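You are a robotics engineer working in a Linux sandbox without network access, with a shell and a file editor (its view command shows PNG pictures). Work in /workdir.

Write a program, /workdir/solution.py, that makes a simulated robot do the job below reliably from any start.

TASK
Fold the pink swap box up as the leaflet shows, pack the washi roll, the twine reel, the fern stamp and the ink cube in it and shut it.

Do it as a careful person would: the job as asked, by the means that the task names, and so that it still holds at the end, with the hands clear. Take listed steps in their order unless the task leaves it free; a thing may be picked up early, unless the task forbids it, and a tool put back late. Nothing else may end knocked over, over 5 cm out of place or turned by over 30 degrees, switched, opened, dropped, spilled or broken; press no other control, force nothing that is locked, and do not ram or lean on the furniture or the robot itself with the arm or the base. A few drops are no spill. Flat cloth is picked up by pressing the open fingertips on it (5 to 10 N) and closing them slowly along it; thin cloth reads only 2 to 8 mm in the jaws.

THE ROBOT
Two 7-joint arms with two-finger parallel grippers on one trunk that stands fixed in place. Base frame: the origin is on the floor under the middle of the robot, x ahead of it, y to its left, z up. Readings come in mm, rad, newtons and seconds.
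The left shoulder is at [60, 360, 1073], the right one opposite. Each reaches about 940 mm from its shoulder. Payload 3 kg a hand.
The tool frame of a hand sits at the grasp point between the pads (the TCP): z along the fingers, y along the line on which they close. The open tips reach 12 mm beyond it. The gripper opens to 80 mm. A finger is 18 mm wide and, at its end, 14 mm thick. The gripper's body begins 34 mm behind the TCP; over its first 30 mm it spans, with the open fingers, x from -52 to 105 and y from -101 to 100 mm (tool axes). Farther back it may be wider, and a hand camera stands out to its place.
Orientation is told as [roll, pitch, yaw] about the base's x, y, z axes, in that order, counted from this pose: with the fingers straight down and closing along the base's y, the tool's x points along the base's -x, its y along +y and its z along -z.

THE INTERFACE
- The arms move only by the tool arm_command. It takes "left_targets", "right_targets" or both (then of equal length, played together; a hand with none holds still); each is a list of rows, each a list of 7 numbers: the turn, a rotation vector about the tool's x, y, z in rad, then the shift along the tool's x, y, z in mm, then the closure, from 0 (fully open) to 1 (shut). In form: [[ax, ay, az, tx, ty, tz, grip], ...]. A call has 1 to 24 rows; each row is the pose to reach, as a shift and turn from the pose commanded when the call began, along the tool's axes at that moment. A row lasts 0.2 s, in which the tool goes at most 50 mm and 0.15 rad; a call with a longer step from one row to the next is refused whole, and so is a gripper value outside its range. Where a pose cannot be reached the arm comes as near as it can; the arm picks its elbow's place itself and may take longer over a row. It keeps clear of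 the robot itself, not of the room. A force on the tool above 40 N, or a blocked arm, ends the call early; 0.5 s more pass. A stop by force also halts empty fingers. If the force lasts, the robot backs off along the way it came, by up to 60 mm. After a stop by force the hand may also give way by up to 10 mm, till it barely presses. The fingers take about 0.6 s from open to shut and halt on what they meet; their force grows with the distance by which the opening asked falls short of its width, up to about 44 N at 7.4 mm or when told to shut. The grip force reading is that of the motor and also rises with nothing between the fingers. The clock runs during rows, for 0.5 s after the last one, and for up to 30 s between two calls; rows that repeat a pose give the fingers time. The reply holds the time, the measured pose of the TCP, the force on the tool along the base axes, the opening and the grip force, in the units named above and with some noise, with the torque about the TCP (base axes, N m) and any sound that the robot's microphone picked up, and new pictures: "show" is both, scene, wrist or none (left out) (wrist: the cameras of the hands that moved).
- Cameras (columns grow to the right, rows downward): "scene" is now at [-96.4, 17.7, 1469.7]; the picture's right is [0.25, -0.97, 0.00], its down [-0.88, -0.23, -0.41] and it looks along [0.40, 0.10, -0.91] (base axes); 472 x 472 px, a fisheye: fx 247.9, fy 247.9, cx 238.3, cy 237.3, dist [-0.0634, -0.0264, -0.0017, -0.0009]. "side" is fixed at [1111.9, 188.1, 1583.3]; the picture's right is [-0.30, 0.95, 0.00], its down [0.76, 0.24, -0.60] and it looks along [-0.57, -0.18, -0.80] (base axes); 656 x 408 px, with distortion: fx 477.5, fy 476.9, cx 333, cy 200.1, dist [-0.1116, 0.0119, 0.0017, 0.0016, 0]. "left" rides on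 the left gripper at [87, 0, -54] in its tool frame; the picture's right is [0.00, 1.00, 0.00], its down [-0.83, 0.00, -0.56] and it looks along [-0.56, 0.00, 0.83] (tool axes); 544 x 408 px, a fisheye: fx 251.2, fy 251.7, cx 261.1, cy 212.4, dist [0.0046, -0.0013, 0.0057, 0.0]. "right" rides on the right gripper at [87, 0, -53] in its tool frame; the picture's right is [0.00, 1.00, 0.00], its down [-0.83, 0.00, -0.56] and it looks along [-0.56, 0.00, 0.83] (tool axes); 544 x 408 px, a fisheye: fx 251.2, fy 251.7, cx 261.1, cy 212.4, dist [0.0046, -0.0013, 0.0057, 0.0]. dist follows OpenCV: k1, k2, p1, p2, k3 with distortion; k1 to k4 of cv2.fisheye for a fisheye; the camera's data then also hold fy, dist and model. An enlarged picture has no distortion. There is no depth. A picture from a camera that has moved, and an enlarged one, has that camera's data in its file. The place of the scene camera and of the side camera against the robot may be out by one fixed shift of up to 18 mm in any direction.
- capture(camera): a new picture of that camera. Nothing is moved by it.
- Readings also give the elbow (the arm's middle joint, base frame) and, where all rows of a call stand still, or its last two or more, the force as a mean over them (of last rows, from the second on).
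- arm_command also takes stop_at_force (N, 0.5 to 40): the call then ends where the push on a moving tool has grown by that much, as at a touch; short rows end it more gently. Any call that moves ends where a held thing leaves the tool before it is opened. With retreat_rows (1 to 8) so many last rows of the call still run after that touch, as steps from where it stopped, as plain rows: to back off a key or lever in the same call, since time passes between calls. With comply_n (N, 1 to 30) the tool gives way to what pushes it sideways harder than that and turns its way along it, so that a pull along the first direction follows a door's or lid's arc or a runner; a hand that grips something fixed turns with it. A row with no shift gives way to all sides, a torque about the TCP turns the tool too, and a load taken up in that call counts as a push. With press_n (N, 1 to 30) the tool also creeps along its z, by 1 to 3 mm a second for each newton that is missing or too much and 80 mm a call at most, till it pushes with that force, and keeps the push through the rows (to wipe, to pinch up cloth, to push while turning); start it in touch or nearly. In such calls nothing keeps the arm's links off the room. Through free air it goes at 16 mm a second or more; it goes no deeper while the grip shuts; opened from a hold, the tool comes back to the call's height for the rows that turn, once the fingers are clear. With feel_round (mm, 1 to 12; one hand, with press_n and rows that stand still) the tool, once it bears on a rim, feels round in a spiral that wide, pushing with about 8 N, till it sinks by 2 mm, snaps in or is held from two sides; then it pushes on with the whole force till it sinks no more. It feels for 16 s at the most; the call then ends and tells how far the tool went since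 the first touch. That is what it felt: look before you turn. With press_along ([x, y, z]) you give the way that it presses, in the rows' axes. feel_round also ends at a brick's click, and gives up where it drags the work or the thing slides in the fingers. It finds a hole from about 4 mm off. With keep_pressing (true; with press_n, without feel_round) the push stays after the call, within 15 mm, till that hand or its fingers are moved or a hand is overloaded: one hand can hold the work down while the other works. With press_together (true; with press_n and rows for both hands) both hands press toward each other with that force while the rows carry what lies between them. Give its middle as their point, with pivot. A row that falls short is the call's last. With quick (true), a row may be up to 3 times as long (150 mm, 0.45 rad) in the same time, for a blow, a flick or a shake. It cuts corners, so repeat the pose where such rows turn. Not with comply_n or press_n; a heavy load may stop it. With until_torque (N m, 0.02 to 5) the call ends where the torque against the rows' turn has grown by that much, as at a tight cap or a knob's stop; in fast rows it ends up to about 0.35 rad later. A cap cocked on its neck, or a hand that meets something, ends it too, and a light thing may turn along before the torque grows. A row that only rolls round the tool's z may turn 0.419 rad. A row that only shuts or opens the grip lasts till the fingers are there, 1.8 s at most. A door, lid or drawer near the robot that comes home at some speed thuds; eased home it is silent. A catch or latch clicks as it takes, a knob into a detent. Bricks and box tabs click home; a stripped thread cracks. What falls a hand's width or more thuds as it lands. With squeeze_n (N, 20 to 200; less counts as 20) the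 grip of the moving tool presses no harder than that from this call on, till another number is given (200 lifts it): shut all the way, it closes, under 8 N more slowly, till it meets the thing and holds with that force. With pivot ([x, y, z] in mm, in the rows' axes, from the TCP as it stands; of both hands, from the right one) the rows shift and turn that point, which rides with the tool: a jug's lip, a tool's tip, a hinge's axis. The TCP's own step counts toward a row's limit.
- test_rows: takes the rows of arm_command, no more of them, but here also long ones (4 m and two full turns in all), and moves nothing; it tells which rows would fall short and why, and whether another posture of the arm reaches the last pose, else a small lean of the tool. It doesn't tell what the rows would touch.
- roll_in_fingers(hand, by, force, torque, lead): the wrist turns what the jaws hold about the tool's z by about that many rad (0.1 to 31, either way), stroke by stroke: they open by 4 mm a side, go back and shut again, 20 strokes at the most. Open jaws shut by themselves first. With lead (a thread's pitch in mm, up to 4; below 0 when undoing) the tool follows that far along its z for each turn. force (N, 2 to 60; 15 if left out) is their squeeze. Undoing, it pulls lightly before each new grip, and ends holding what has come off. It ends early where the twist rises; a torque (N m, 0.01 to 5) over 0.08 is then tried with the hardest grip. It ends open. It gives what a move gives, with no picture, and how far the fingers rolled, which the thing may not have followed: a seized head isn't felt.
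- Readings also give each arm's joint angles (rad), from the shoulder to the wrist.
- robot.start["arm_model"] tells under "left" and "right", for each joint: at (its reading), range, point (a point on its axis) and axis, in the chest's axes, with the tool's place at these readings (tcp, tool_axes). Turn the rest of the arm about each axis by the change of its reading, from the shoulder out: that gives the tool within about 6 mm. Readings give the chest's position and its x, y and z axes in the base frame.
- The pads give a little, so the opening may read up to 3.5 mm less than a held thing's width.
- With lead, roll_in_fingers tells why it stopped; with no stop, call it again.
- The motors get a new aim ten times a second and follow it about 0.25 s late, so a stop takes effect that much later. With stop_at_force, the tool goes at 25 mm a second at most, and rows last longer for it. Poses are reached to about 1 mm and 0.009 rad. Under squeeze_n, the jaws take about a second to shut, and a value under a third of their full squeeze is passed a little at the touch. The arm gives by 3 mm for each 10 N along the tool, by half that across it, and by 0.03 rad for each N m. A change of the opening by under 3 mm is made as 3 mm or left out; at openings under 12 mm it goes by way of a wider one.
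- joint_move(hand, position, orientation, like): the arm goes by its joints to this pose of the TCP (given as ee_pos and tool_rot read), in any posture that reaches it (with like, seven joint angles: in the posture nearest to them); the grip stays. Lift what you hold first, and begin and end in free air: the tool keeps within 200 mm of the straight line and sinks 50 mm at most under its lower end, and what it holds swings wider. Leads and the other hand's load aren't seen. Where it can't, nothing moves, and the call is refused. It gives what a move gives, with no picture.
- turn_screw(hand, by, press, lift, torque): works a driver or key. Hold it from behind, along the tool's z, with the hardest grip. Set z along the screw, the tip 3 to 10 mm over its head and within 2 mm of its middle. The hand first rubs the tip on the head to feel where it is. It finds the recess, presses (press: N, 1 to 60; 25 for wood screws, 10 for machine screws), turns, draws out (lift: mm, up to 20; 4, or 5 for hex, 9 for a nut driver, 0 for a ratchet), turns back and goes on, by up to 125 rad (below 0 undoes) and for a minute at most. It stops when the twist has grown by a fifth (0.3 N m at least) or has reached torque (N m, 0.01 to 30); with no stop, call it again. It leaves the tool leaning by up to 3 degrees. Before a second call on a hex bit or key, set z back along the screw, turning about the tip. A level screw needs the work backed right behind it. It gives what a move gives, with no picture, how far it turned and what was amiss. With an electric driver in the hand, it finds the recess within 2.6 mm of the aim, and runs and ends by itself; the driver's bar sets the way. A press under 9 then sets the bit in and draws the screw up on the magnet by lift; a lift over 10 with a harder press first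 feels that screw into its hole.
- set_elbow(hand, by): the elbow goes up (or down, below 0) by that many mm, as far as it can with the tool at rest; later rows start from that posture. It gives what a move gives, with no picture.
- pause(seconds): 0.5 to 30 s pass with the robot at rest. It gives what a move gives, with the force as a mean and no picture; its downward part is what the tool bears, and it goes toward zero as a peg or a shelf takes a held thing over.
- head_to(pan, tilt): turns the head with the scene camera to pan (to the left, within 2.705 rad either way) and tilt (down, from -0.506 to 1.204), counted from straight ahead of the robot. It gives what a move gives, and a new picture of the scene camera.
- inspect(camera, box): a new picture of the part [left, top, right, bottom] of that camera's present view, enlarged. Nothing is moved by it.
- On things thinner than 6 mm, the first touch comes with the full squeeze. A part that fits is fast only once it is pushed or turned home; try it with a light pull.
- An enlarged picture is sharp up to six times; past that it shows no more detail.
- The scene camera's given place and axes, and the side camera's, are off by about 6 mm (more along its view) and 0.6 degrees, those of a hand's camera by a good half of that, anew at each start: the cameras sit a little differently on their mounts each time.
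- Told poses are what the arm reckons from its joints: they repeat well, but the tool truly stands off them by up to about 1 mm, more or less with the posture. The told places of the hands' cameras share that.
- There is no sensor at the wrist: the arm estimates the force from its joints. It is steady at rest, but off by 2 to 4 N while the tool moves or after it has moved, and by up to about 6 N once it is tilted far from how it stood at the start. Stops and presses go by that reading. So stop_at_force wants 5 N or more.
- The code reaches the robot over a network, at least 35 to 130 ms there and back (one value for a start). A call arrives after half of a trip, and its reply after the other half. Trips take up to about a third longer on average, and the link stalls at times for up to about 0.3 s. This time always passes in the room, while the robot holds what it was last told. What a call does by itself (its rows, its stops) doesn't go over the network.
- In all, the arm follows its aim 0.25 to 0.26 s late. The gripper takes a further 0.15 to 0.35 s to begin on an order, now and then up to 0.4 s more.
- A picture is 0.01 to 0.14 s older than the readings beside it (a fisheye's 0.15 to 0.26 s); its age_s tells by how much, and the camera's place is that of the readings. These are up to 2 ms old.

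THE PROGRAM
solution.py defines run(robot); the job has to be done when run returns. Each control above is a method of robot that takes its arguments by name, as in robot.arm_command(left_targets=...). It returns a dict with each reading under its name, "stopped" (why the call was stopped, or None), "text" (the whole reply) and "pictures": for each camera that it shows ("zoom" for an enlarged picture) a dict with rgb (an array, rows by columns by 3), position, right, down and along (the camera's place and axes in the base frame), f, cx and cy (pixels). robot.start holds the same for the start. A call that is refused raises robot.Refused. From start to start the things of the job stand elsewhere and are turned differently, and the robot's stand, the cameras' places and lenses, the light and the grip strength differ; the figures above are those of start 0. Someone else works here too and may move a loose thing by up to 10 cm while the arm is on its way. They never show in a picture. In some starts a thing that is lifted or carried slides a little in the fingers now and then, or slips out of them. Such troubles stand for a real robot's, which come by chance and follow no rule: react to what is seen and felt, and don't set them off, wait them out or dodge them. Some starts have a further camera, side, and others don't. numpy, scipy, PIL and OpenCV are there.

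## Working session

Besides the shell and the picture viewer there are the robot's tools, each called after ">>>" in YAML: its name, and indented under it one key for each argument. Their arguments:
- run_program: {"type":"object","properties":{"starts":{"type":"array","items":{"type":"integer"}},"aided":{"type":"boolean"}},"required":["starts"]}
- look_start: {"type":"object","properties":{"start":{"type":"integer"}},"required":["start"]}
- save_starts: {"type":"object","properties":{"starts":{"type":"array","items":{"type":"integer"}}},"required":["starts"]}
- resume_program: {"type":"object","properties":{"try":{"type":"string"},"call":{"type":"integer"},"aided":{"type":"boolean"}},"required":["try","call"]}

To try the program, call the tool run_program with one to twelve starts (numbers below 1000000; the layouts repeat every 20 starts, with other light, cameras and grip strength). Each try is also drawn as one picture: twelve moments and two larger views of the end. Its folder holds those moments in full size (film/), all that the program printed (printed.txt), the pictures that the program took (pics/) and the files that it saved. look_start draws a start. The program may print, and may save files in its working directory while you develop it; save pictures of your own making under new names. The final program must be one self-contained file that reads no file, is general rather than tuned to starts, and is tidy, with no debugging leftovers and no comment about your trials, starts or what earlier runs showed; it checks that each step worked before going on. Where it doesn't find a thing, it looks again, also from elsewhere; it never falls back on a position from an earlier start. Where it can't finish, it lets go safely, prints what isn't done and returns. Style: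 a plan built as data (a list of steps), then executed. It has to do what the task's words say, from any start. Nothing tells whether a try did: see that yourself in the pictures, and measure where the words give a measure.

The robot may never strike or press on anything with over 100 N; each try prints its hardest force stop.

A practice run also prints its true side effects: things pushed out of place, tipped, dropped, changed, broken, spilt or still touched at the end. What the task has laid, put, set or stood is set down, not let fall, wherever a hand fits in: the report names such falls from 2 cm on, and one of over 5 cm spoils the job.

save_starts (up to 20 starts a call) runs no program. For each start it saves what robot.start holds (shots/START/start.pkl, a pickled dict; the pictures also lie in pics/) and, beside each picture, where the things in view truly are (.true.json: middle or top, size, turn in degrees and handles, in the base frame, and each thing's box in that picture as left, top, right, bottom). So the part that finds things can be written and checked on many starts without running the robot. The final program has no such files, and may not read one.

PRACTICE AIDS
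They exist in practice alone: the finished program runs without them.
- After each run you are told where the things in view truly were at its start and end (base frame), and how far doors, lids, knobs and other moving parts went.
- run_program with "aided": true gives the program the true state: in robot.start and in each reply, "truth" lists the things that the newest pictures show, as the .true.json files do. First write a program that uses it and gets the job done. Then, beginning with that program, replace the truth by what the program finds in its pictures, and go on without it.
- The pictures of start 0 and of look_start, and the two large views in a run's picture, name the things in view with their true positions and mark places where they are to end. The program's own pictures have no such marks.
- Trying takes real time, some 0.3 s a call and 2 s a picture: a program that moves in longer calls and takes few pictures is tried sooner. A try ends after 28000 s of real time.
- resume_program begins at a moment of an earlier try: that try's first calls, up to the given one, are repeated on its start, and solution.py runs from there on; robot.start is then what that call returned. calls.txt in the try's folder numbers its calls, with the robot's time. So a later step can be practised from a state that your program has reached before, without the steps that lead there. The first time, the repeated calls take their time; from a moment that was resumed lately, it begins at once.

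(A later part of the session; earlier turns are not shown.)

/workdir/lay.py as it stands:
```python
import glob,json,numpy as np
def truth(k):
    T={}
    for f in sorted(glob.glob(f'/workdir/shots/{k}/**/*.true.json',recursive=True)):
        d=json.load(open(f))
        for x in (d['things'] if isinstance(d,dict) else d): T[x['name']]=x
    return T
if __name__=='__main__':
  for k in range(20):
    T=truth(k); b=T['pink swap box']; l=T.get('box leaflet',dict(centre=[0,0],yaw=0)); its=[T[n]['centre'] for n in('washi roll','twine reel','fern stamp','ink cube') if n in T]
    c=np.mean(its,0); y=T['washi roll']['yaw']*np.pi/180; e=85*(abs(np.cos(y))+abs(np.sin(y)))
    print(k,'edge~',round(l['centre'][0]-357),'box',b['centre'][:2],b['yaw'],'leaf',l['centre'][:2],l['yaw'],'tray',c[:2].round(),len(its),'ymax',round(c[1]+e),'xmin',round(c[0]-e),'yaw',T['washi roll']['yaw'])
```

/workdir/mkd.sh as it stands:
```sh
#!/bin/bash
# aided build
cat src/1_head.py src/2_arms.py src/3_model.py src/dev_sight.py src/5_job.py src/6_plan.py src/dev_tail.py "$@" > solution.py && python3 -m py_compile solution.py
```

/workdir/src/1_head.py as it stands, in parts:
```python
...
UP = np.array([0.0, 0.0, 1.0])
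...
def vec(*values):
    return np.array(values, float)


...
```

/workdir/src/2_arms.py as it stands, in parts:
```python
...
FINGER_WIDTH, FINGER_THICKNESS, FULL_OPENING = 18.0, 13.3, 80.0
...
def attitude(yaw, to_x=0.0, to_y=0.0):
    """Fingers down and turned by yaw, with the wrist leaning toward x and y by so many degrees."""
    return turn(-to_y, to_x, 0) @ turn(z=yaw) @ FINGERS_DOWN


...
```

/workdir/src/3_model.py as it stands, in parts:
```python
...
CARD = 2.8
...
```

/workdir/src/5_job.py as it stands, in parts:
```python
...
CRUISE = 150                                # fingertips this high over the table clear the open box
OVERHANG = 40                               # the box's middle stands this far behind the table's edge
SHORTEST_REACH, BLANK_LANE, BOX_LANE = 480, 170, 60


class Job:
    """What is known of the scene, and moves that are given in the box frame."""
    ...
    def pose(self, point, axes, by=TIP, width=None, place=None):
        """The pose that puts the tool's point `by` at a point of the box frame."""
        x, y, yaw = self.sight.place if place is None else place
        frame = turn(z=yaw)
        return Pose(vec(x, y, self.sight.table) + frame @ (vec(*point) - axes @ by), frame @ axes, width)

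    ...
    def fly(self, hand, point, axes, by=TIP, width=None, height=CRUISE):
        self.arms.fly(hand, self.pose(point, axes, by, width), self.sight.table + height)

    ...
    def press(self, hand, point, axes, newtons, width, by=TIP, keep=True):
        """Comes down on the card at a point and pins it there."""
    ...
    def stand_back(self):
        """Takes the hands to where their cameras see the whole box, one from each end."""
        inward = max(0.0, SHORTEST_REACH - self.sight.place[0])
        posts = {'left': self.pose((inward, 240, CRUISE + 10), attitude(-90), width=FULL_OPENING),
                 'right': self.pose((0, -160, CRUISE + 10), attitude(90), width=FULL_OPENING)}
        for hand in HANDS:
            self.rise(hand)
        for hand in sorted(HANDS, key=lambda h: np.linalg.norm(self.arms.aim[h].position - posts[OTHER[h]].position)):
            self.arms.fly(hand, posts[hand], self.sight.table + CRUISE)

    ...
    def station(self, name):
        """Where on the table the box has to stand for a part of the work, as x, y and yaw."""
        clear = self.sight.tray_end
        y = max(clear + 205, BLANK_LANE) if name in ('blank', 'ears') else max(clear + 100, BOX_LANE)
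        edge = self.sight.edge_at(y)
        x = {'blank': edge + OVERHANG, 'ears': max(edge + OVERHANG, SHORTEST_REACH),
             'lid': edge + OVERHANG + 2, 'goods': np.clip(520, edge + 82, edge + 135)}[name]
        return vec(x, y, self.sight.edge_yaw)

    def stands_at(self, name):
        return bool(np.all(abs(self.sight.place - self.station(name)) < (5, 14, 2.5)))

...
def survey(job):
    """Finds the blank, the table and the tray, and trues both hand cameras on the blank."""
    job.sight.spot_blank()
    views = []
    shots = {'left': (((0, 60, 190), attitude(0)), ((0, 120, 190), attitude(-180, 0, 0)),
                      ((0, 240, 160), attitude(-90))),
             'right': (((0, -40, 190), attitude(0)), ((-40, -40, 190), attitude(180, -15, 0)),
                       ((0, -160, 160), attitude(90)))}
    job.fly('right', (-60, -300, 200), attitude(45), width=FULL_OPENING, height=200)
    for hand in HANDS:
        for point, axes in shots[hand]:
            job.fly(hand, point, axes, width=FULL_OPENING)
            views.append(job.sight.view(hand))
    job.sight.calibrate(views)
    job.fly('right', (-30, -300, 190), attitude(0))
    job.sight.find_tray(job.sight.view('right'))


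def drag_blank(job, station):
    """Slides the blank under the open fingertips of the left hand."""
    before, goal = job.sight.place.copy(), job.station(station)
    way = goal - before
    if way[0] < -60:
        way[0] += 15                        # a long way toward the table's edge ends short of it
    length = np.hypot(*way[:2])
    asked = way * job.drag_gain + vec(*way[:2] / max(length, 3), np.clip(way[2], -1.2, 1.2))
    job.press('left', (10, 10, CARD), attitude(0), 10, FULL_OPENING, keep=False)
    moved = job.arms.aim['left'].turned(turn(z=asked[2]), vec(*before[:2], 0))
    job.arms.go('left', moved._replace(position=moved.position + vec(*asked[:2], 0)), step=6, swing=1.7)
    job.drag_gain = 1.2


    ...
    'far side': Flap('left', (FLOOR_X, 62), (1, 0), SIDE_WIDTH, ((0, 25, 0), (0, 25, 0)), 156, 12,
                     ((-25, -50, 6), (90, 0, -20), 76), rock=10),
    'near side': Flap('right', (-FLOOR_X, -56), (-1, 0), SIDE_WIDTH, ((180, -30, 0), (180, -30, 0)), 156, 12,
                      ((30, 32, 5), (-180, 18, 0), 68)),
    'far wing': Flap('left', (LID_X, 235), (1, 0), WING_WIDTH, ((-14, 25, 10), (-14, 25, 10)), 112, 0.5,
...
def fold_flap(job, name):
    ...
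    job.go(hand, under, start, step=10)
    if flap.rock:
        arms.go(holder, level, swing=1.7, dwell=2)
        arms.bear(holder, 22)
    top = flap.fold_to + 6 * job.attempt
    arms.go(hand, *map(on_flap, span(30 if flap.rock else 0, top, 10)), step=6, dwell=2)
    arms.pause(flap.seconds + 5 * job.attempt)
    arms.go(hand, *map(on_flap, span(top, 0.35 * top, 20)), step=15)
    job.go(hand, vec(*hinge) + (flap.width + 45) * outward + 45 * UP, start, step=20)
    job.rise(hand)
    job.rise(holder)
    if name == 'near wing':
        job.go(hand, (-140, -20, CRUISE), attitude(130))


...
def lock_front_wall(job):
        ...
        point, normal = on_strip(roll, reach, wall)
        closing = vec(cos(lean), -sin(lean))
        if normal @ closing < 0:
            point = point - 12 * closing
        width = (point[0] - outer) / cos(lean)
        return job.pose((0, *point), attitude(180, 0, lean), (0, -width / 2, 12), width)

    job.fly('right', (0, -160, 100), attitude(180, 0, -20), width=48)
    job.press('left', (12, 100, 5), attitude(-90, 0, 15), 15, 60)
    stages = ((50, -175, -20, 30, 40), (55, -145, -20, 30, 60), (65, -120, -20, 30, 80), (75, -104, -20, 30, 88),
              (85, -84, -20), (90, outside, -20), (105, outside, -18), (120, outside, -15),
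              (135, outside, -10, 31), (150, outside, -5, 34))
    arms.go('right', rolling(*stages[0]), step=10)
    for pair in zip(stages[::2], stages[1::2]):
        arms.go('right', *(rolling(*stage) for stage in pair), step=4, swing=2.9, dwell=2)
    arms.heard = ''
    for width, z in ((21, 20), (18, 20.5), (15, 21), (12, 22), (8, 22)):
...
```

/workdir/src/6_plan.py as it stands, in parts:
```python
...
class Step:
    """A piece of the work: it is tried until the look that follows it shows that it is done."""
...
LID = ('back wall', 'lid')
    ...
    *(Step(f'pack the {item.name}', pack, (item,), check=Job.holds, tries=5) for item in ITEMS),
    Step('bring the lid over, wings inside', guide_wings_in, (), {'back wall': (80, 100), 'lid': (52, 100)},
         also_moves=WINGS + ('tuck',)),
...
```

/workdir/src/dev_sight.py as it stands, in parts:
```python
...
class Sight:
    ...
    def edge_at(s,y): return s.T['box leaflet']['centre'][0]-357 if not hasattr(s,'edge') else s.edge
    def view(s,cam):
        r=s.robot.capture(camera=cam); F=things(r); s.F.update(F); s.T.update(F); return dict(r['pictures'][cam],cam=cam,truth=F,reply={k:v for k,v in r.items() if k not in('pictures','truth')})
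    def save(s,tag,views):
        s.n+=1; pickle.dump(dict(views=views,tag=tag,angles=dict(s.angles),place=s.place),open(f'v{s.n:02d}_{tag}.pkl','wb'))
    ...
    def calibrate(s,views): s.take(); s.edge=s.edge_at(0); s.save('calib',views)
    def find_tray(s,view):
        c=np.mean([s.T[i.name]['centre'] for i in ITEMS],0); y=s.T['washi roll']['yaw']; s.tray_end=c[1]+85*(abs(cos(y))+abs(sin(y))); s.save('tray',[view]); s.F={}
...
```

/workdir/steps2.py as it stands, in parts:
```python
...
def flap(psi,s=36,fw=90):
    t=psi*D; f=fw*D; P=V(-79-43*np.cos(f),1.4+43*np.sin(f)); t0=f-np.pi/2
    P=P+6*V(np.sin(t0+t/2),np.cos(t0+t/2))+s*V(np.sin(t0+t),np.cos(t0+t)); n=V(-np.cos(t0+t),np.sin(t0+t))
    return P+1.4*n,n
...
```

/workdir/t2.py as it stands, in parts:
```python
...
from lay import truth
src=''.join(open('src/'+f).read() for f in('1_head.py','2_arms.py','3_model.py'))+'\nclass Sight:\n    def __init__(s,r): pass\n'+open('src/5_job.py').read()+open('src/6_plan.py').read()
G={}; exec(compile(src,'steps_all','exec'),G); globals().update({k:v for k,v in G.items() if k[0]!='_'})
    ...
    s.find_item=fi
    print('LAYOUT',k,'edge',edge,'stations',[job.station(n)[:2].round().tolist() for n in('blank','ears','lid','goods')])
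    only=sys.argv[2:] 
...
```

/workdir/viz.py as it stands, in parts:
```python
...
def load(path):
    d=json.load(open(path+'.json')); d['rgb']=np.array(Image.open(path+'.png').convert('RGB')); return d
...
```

```bash
cd /workdir; python3 - <<'E'
p='src/5_job.py'; s=open(p).read()
old=s[s.index("        clear = self.sight.tray_end\n"):s.index("    def stands_at(self, name)")]
new='''        station = STATIONS[name]
        y = max(station.y, self.sight.tray_end + station.room)
        edge = self.sight.edge_at(y)
        return vec(np.clip(station.x, edge + station.depth[0], edge + station.depth[1]), y, self.sight.edge_yaw)

'''
s=s.replace(old,new)
s=s.replace('''OVERHANG = 40                               # the box's middle stands this far behind the table's edge
SHORTEST_REACH, BLANK_LANE, BOX_LANE = 480, 170, 60
''','''SHORTEST_REACH = 480                        # nearer than this the left wrist cannot turn to the box


class Station(NamedTuple):
    """Where the box's middle should stand for a part of the work."""
    x: float                                # what suits the arms best
    y: float
    depth: tuple                            # least and greatest distance from the table's edge
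    room: float                             # least distance from the tray


STATIONS = {
    'blank': Station(0, 170, (40, 40), 205),
    'ears': Station(SHORTEST_REACH, 170, (40, 122), 205),
    'lid': Station(0, 60, (42, 42), 100),
    'goods': Station(520, 60, (82, 130), 100),
    'shutting': Station(520, 130, (82, 130), 170),
}
''')
s=s.replace("job.press('left', (10, 10, CARD), attitude(0), 10","job.press('left', (10, 20, CARD), attitude(0), 10")
s=s.replace("self.pose((0, -160, CRUISE + 10), attitude(90)","self.pose((0, -180, CRUISE + 10), attitude(90)")
s=s.replace("job.press('left', (12, 100, 5), attitude(-90, 0, 15), 15, 60)","job.press('left', (12, 104, 6), attitude(-90, 0, 25), 15, 60)")
s=s.replace("(flap.width + 45) * outward + 45 * UP","(flap.width + 12) * outward + 55 * UP")
old=s[s.index("    views = []\n    shots"):s.index("def drag_blank")]
new='''    x, y, _ = job.sight.place
    middle = vec(np.clip(x, 520, 590), np.clip(y, 60, 170), 0)
    views = []
    for hand, point, axes in (('right', (-60, -300, 200), attitude(45)),
                              ('left', (0, 60, 190), attitude(0)),
                              ('left', (60, 80, 190), attitude(180)),
                              ('left', (30, 240, 170), attitude(-90)),
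                              ('right', (0, -100, 190), attitude(0)),
                              ('right', (0, -60, 190), attitude(180, -15, 0)),
                              ('right', (30, -180, 170), attitude(90))):
        job.arms.fly(hand, job.pose(point, axes, width=FULL_OPENING, place=middle), job.sight.table + 170)
        views.append(job.sight.view(hand))
    job.sight.calibrate(views)
    job.arms.fly('right', job.pose((-30, -300, 190), attitude(0), place=middle), job.sight.table + 170)
    job.sight.find_tray(job.sight.view('right'))


'''
s=s.replace(old,new)
open(p,'w').write(s)
p='src/6_plan.py'; s=open(p).read()
s=s.replace("""    Step('bring the lid over, wings""","""    Step('move the box between the hands', move_box, ('shutting',), check=Job.stands_at, also_moves=LID),
    Step('bring the lid over, wings""")
open(p,'w').write(s)
p='t2.py'; s=open(p).read()
s=s.replace("('blank','ears','lid','goods')","STATIONS")
open(p,'w').write(s)
E
(python3 t2.py 6,0 > /tmp/a.txt 2>&1 &  python3 t2.py 3,9 > /tmp/b.txt 2>&1; wait); cat /tmp/a.txt | head -40; head -40 /tmp/b.txt; python3 - <<'E'
from lay import truth
for k in range(20):
    T=truth(k); b=T['pink swap box']; l=T.get('box leaflet'); print(k,b['centre'],b['yaw'],l and (l['centre'],l['yaw']))
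E
```

```text
  File "/workdir/t2.py", line 53
    print('LAYOUT',k,'edge',edge,'stations',[job.station(n)[:2].round().tolist() for n inSTATIONS])
                                                                                       ^^^^^^^^^^
SyntaxError: 'in' expected after for-loop variables
  File "/workdir/t2.py", line 53
    print('LAYOUT',k,'edge',edge,'stations',[job.station(n)[:2].round().tolist() for n inSTATIONS])
                                                                                       ^^^^^^^^^^
SyntaxError: 'in' expected after for-loop variables
0 [646.0, 144.0, 761.0] -1.0 ([855.0, 217.0, 883.0], -89.0)
1 [557.0, 241.0, 761.0] 14.0 ([765.0, 300.0, 883.0], -90.0)
2 [637.0, 154.0, 761.0] -6.0 None
3 [725.0, 219.0, 761.0] -1.0 ([915.0, 300.0, 883.0], -90.0)
4 [580.0, 232.0, 761.0] 25.0 ([815.0, 300.0, 883.0], -90.0)
5 [502.0, 80.0, 761.0] -1.0 None
6 [524.0, 226.0, 761.0] -1.0 ([715.0, 350.0, 883.0], -90.0)
7 [541.0, 128.0, 761.0] 6.0 ([757.0, 256.0, 883.0], -91.0)
8 [650.0, 86.0, 761.0] -2.0 ([865.0, 250.0, 883.0], -90.0)
9 [530.0, 87.0, 761.0] 18.0 ([765.0, 250.0, 883.0], -90.0)
10 [712.0, 87.0, 761.0] 12.0 None
11 [555.0, 222.0, 761.0] -7.0 ([755.0, 238.0, 883.0], -90.0)
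12 [612.0, 49.0, 761.0] -1.0 ([805.0, 209.0, 883.0], -89.0)
13 [495.0, 162.0, 761.0] 5.0 ([715.0, 250.0, 883.0], -90.0)
14 [599.0, 263.0, 761.0] -5.0 None
15 [629.0, 235.0, 761.0] 2.0 None
16 [589.0, 172.0, 761.0] 13.0 ([805.0, 252.0, 883.0], -89.0)
17 [586.0, 40.0, 761.0] 13.0 ([815.0, 150.0, 883.0], -90.0)
18 [632.0, 141.0, 761.0] 10.0 ([865.0, 250.0, 883.0], -90.0)
19 [630.0, 188.0, 761.0] 8.0 None
```

```bash
cd /workdir; sed -i 's/n inSTATIONS/n in STATIONS/' t2.py
(python3 t2.py 6,0 > /tmp/a.txt 2>&1 &  python3 t2.py 3,9 > /tmp/b.txt 2>&1; wait); cat /tmp/a.txt | head -40; head -40 /tmp/b.txt
```

```text
LAYOUT 6 edge 358.0 stations [[398.0, 182.0], [480.0, 182.0], [400.0, 77.0], [488.0, 77.0], [488.0, 147.0]]
   fold the far side up|fold_flap:540 left gap (21, body, body)
   fold the far side up|fold_flap:542 left gap (31, body, body)
   fold the near side up|fold_flap:527 right gap (31, j6, body)
   fold the near side up|fold_flap:540 right gap (26, body, cam)
   fold the back ears in|fold_ears:567 left leaf (20, left, body)
   raise the back wall|raise_back_wall:690 left gap (28, finger, body)
   time 755
LAYOUT 0 edge 498.0 stations [[538.0, 170.0], [538.0, 170.0], [540.0, 60.0], [580.0, 60.0], [580.0, 130.0]]
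   fold the far side up|fold_flap:540 left gap (21, body, body)
   fold the far side up|fold_flap:542 left gap (31, body, body)
   fold the near side up|fold_flap:540 right gap (26, body, cam)
   raise the back wall|raise_back_wall:690 left gap (28, finger, body)
   time 715
LAYOUT 3 edge 558.0 stations [[598.0, 171.0], [598.0, 171.0], [600.0, 66.0], [640.0, 66.0], [640.0, 136.0]]
   fold the far side up|fold_flap:524 left reach (700, left)
   fold the far side up|fold_flap:529 left reach (697, left)
   fold the far side up|fold_flap:530 left reach (700, left)
   fold the far side up|fold_flap:540 left gap (21, body, body)
   fold the far side up|fold_flap:542 left gap (31, body, body)
   fold the far side up|fold_flap:544 left reach (693, left)
   fold the near side up|fold_flap:527 right gap (33, j6, body)
   fold the near side up|fold_flap:540 right gap (26, body, cam)
   fold the near side up|fold_flap:544 right gap (33, fore, cam)
   raise the back wall|raise_back_wall:690 left gap (28, finger, body)
   fold the near wing in|fold_flap:544 right gap (34, fore, cam)
   time 717
LAYOUT 9 edge 408.0 stations [[448.0, 170.0], [480.0, 170.0], [450.0, 60.0], [520.0, 60.0], [520.0, 130.0]]
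   fold the far side up|fold_flap:540 left gap (21, body, body)
   fold the far side up|fold_flap:542 left gap (31, body, body)
   fold the near side up|fold_flap:540 right gap (26, body, cam)
   raise the back wall|raise_back_wall:690 left gap (28, finger, body)
   time 753
```

```bash
cd /workdir; python3 - <<'E'
p='src/5_job.py'; s=open(p).read()
s=s.replace("((-25, -50, 6), (90, 0, -20), 76), rock=10)","((-25, -56, 6), (90, 0, -20), 76), rock=10)")
s=s.replace("((30, 32, 5), (-180, 18, 0), 68))","((30, 37, 5), (-180, 18, 0), 68))")
open(p,'w').write(s)
E
./mkd.sh
```

```text
(no output)
```

>>> run_program:
  starts: [0]
  aided: true

```text
start 0: the program ran to its end; ended at 245 s after 111 calls; force stops 0; side effects: none; picture: runs/051_start0/film.png
truly, at the start (base frame, mm): pink swap box middle [646.0, 144.0, 761.0], turned -1.0 degrees; washi roll middle [679.0, -223.0, 774.0], turned -100.0 degrees; pink swap box inside top [646.0, 146.0, 763.0], turned -1.0 degrees; twine reel middle [665.0, -301.0, 779.0], turned -100.0 degrees; fern stamp middle [601.0, -209.0, 775.0], turned -96.0 degrees; ink cube middle [587.0, -287.0, 774.0], turned -105.0 degrees; pink swap box back wall middle [647.0, 245.0, 761.0], turned to -0.0 degrees (shut 90.0, open 0.0); box leaflet middle [855.0, 217.0, 883.0], turned -89.0 degrees; pink swap box right side middle [742.0, 143.0, 761.0], turned to 0.0 degrees (shut 90.0, open 0.0); pink swap box left side middle [551.0, 145.0, 761.0], turned to 0.0 degrees (shut 90.0, open 0.0); pink swap box right back ear middle [743.0, 243.0, 761.0], turned to 0.0 degrees (shut 90.0, open 0.0); pink swap box left back ear middle [552.0, 245.0, 761.0], turned to 0.0 degrees (shut 90.0, open 0.0); pink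 swap box front wall middle [645.0, 43.0, 761.0], turned to -0.0 degrees (shut 90.0, open 0.0); pink swap box lid middle [648.0, 340.0, 761.0], turned to 0.0 degrees (shut 90.0, open 0.0); pink swap box wall top middle [645.0, 19.0, 761.0], turned to 0.0 degrees (shut 90.0, open 0.0); pink swap box right lid wing middle [734.0, 342.0, 761.0], turned to 0.0 degrees (shut 90.0, open 0.0)
truly, at the end (base frame, mm): pink swap box middle [523.0, 173.0, 762.0], turned 11.0 degrees; washi roll middle [679.0, -223.0, 774.0], turned -100.0 degrees; pink swap box inside top [523.0, 175.0, 763.0], turned 11.0 degrees; twine reel middle [665.0, -301.0, 779.0], turned -100.0 degrees; fern stamp middle [601.0, -209.0, 775.0], turned -96.0 degrees; ink cube middle [587.0, -287.0, 774.0], turned -105.0 degrees; pink swap box inner wall middle [551.0, 26.0, 762.0], turned to -0.0 degrees (shut 90.0, open 0.0); pink swap box lid middle [487.0, 366.0, 761.0], turned to 0.0 degrees (shut 90.0, open 0.0); pink swap box lid flap middle [470.0, 456.0, 761.0], turned to 0.0 degrees (shut 90.0, open 0.0); pink swap box wall top middle [547.0, 50.0, 762.0], turned to -0.0 degrees (shut 90.0, open 0.0); pink swap box right lid wing middle [571.0, 385.0, 762.0], turned to 0.0 degrees (shut 90.0, open 0.0); pink swap box front wall middle [542.0, 74.0, 762.0], turned to 0.1 degrees (shut 90.0, open 0.0); pink swap box right front ear middle [627.0, 92.0, 783.0], turned to -29.8 degrees (shut 90.0, open 0.0); pink swap box left lid wing middle [402.0, 353.0, 762.0], turned to 0.0 degrees (shut 90.0, open 0.0); pink swap box left front ear middle [449.0, 55.0, 762.0], turned to 0.0 degrees (shut 90.0, open 0.0); pink swap box right back ear middle [589.0, 284.0, 783.0], turned to -29.8 degrees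 (shut 90.0, open 0.0)
truly, parts that move: pink swap box back wall turns from 90 (shut) to 0 (open) degrees: -0 at the start, -1.1 to -0 on the way, -0 at the end; pink swap box right side turns from 90 (shut) to 0 (open) degrees: 0 at the start, 0 to 153.1 on the way, 91.6 at the end; pink swap box left side turns from 90 (shut) to 0 (open) degrees: 0 at the start, 0 to 0 on the way, 0 at the end; pink swap box right back ear turns from 90 (shut) to 0 (open) degrees: 0 at the start, -54.4 to 0 on the way, -29.8 at the end; pink swap box left back ear turns from 90 (shut) to 0 (open) degrees: 0 at the start, 0 to 0 on the way, 0 at the end; pink swap box front wall turns from 90 (shut) to 0 (open) degrees: -0 at the start, -0 to 5.5 on the way, 0.1 at the end; pink swap box lid turns from 90 (shut) to 0 (open) degrees: 0 at the start, 0 to 0 on the way, 0 at the end; pink swap box wall top turns from 90 (shut) to 0 (open) degrees: 0 at the start, 0 to 0 on the way, -0 at the end
30 bring the blank to the edge of the table
   box [575.7 161.   -1.1] 
   box [537.3 168.3   0.4] 
74 fold the far side up
   box [533.  170.9   3.6] far side=0.0
   box [527.8 171.7   7.5] far side=0.0 far front ear=-13.2 far back ear=-13.2
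   box [522.9 173.3  11. ] far side=0.0 far front ear=-29.8 far back ear=-29.8
Not done: fold the far side up; fold the near side up; fold the front ears in; bring the back ears within reach; fold the back ears in; square the sides; bring the front to the edge of the table; raise the front wall; roll the front wall over and lock it; bring the lid within reach; raise the back wall; keep the lid at the edge of the table; fold the far wing in; fold the tuck in; fold the near wing in; move the box onto the table; pack the washi roll; pack the twine reel; pack the fern stamp; pack the ink cube; move the box between the hands; bring the lid over, wings inside; shut the lid, tuck inside
```

```bash
cd /workdir; cat runs/051_start0/trace.txt | sed -n 1,60p | cut -c1-170; python3 - <<'E'
import pickle,glob,numpy as np
from PIL import Image
for f in sorted(glob.glob('runs/051_start0/v*.pkl')):
    d=pickle.load(open(f,'rb')); print(f,[len(v['truth']) for v in d['views']])
for v in d['views']: print(list(v['truth']))
d=pickle.load(open('runs/051_start0/v05_box.pkl','rb')); c=pickle.load(open('runs/051_start0/v01_calib.pkl','rb')); t=pickle.load(open('runs/051_start0/v02_tray.pkl','rb'))
ims=[v['rgb'] for v in c['views']+t['views']+d['views']]
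while len(ims)%4: ims.append(ims[0]*0)
Image.fromarray(np.vstack([np.hstack(ims[i:i+4]) for i in range(0,len(ims),4)])).save('my/a.png')
E
```

```text
2.2 survey:464 r [-113.5 -300.9  199.5] F[-0.4 -2.  -0.6] w79.9 
3.4 survey:464 l [-56.9  59.6 190.2] F[ 0.1  0.4 -0.1] w79.9 
10.2 survey:464 l [  3.4  80.3 189.4] F[-0.6 -0.3 -0.1] w79.9 
13.9 survey:464 l [-28.7 239.4 170.3] F[ 0.1  0.3 -1.2] w79.9 
16.1 survey:464 r [ -56.  -100.3  191.2] F[-0.5 -0.3 -0.2] w79.9 
22.9 survey:464 r [-54.9 -61.2 190.2] F[-1.9 -1.  -1.5] w79.9 
26.5 survey:464 r [ -24.6 -180.3  170.2] F[-1.7  0.5  2.2] w79.9 
30.2 survey:467 r [ -83.7 -300.4  189.7] F[ 0.2  0.1 -0.7] w79.9 
== bring the blank to the edge of the table
33.8 drag_blank:479 l [ 10.4  19.5 149.2] F[-0.2 -0.1 -0.2] w79.9 
35.2 drag_blank:479 l [10.5 20.5 57.2] F[-0.4  0.3 -0.1] w79.9 
36.5 drag_blank:479 l [10.3 19.8  9. ] F[0.2 0.4 0. ] w79.9 
38.1 drag_blank:479 l [10.3 20.1  3.5] F[-0.2  0.1  0.6] w79.9 stopped in row 5 (left hand): the force on the tool changed by as much
40.1 drag_blank:479 l [10.7 19.7  3.2] F[-2.4  1.3  8.9] w79.9 
44.2 drag_blank:481 l [-91.4  47.7   3.5] F[ 2.9 -0.5  5.9] w79.9 
46.0 stand_back:407 l [-94.3  47.7 145.8] F[-0.1  0.5 -0.2] w79.9 
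47.0 stand_back:409 l [-94.2  47.6 149.8] F[ 0.6 -0.4 -1.5] w79.9 
50.5 stand_back:409 l [  0.2 240.8 159.7] F[-0.2  0.9 -1.1] w79.9 
54.2 stand_back:409 r [   0.1 -179.5  159.6] F[-0.5 -0.5 -0.3] w79.9 
57.9 drag_blank:479 l [  9.5  20.1 149.8] F[-0.2  0.1  0.1] w79.9 
59.3 drag_blank:479 l [ 9.8 19.7 57.6] F[-0.2 -1.  -1.4] w79.9 
60.6 drag_blank:479 l [ 9.8 19.9  8.8] F[ 0.2 -0.5 -0.3] w79.9 
62.2 drag_blank:479 l [ 9.8 19.8  3.4] F[0.8 0.  0.1] w79.9 stopped in row 5 (left hand): the force on the tool changed by as much
64.2 drag_blank:479 l [10.  19.6  3.2] F[-4.   1.6 11.2] w79.9 
66.5 drag_blank:481 l [-34.2  30.    3.3] F[ 4.7 -1.   9.2] w79.9 
68.3 stand_back:407 l [-37.6  30.8 145.5] F[ 0.4  0.  -1.5] w79.9 
69.3 stand_back:409 l [-37.4  30.7 149.4] F[ 1.8  0.2 -1.5] w79.9 
72.8 stand_back:409 l [  0.3 240.4 160.6] F[-0.9 -1.5 -1.5] w79.9 
74.0 stand_back:409 r [   0.5 -180.3  160.3] F[-1.1 -0.  -1.1] w79.9 
== fold the far side up
77.7 fold_flap:566 l [135.2  61.6 149.9] F[-0.7  0.4 -0.6] w0.0 
79.3 fold_flap:567 r [-25.5 -55.1 149.9] F[ 0.5 -2.5 -0.7] w76.0 
80.4 fold_flap:567 r [-25.5 -56.1  60.7] F[-0.3  0.8  1.2] w76.0 
81.8 fold_flap:567 r [-24.8 -55.4  12.2] F[-1.3 -0.5 -0.5] w76.0 
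83.4 fold_flap:567 r [-24.6 -55.3   6. ] F[-0.5 -1.3  0.2] w76.0 stopped in row 5 (right hand): the force on the tool changed by as muc
85.4 fold_flap:567 r [-24.5 -55.2   5.8] F[-3.6 -3.8 10.6] w76.0 
86.6 fold_flap:571 l [134.6  62.4  51.2] F[-0.8 -0.2 -1.4] w0.0 
87.7 fold_flap:572 l [134.3  61.4   6. ] F[ 1.6 -0.1 -1. ] w0.0 
89.7 fold_flap:576 r [-25.5 -55.3   8.3] F[-0.3 -0.7  6.9] w76.0 
90.7 fold_flap:577 l [116.8  62.1   5.7] F[ 0.3 -0.  -0.9] w0.0 
92.8 fold_flap:579 r [-24.4 -54.8   7.4] F[-5.4 -1.3 10.9] w76.0 
94.8 fold_flap:580 r [-24.1 -54.6   6.9] F[-7.3 -3.6 23. ] w76.0 
99.0 fold_flap:582 l [49.5 63.6 20.5] F[8.9 4.4 1.6] w0.0 
113.5 fold_flap:584 l [101.8  62.4  23.7] F[ 0.9 -0.7 -0.1] w0.0 
114.8 fold_flap:585 l [127.6  62.4  56.9] F[-0.6 -0.3 -1.6] w0.0 
117.1 fold_flap:586 l [127.4  62.1 149.9] F[-0.1 -0.1 -1.4] w0.0 
118.9 fold_flap:587 r [-22.9 -55.4 137.2] F[ 0.3 -0.3 -0.1] w76.0 
119.9 stand_back:407 r [-22.7 -55.6 150.1] F[0.9 0.2 0.2] w76.0 
123.6 stand_back:409 l [  1.  240.6 159.7] F[-0.5  0.8 -0.2] w79.9 
124.9 stand_back:409 r [   0.  -180.1  160.5] F[-1.9 -0.5 -0.2] w79.9 
129.6 fold_flap:566 l [135.5  62.  149.6] F[ 0.1 -1.3 -1.5] w0.0 
131.0 fold_flap:567 r [-24.7 -55.8 149.3] F[-2.3 -1.  -1.1] w76.0 
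132.1 fold_flap:567 r [-24.9 -56.   59.5] F[ 0.   0.7 -1.8] w76.0 
133.5 fold_flap:567 r [-24.6 -56.1  12.7] F[-0.3 -0.4  0.7] w76.0 
135.4 fold_flap:567 r [-24.6 -56.    6.1] F[-0.5  0.3  0.8] w76.0 stopped in row 6 (right hand): the force on the tool changed by as muc
137.4 fold_flap:567 r [-24.5 -55.8   5.9] F[-2.8 -1.3  9.1] w76.0 
138.6 fold_flap:571 l [134.2  62.6  51.2] F[ 0.9 -0.2 -1.2] w0.0 
139.7 fold_flap:572 l [134.1  62.3   6. ] F[ 0.2 -0.2 -1.1] w0.0 
141.7 fold_flap:576 r [-25.7 -55.6   8.1] F[ 0.2 -1.   7.4] w76.0 
142.7 fold_flap:577 l [117.2  61.8   5.3] F[ 1.1 -0.2 -2.5] w0.0 
runs/051_start0/v01_calib.pkl [16, 16, 16, 16, 16, 16, 16]
runs/051_start0/v02_tray.pkl [16]
runs/051_start0/v03_box.pkl [16, 16]
runs/051_start0/v04_box.pkl [16, 16]
runs/051_start0/v05_box.pkl [16, 16]
runs/051_start0/v06_box.pkl [16, 16]
runs/051_start0/v07_box.pkl [16, 16]
['pink swap box', 'washi roll', 'pink swap box inside', 'twine reel', 'fern stamp', 'ink cube', 'pink swap box inner wall', 'pink swap box lid', 'pink swap box lid flap', 'pink swap box wall top', 'pink swap box right lid wing', 'pink swap box front wall', 'pink swap box right front ear', 'pink swap box left lid wing', 'pink swap box left front ear', 'pink swap box right back ear']
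['pink swap box', 'washi roll', 'pink swap box inside', 'twine reel', 'fern stamp', 'ink cube', 'pink swap box inner wall', 'pink swap box lid', 'pink swap box lid flap', 'pink swap box wall top', 'pink swap box right lid wing', 'pink swap box front wall', 'pink swap box right front ear', 'pink swap box left lid wing', 'pink swap box left front ear', 'pink swap box right back ear']
```

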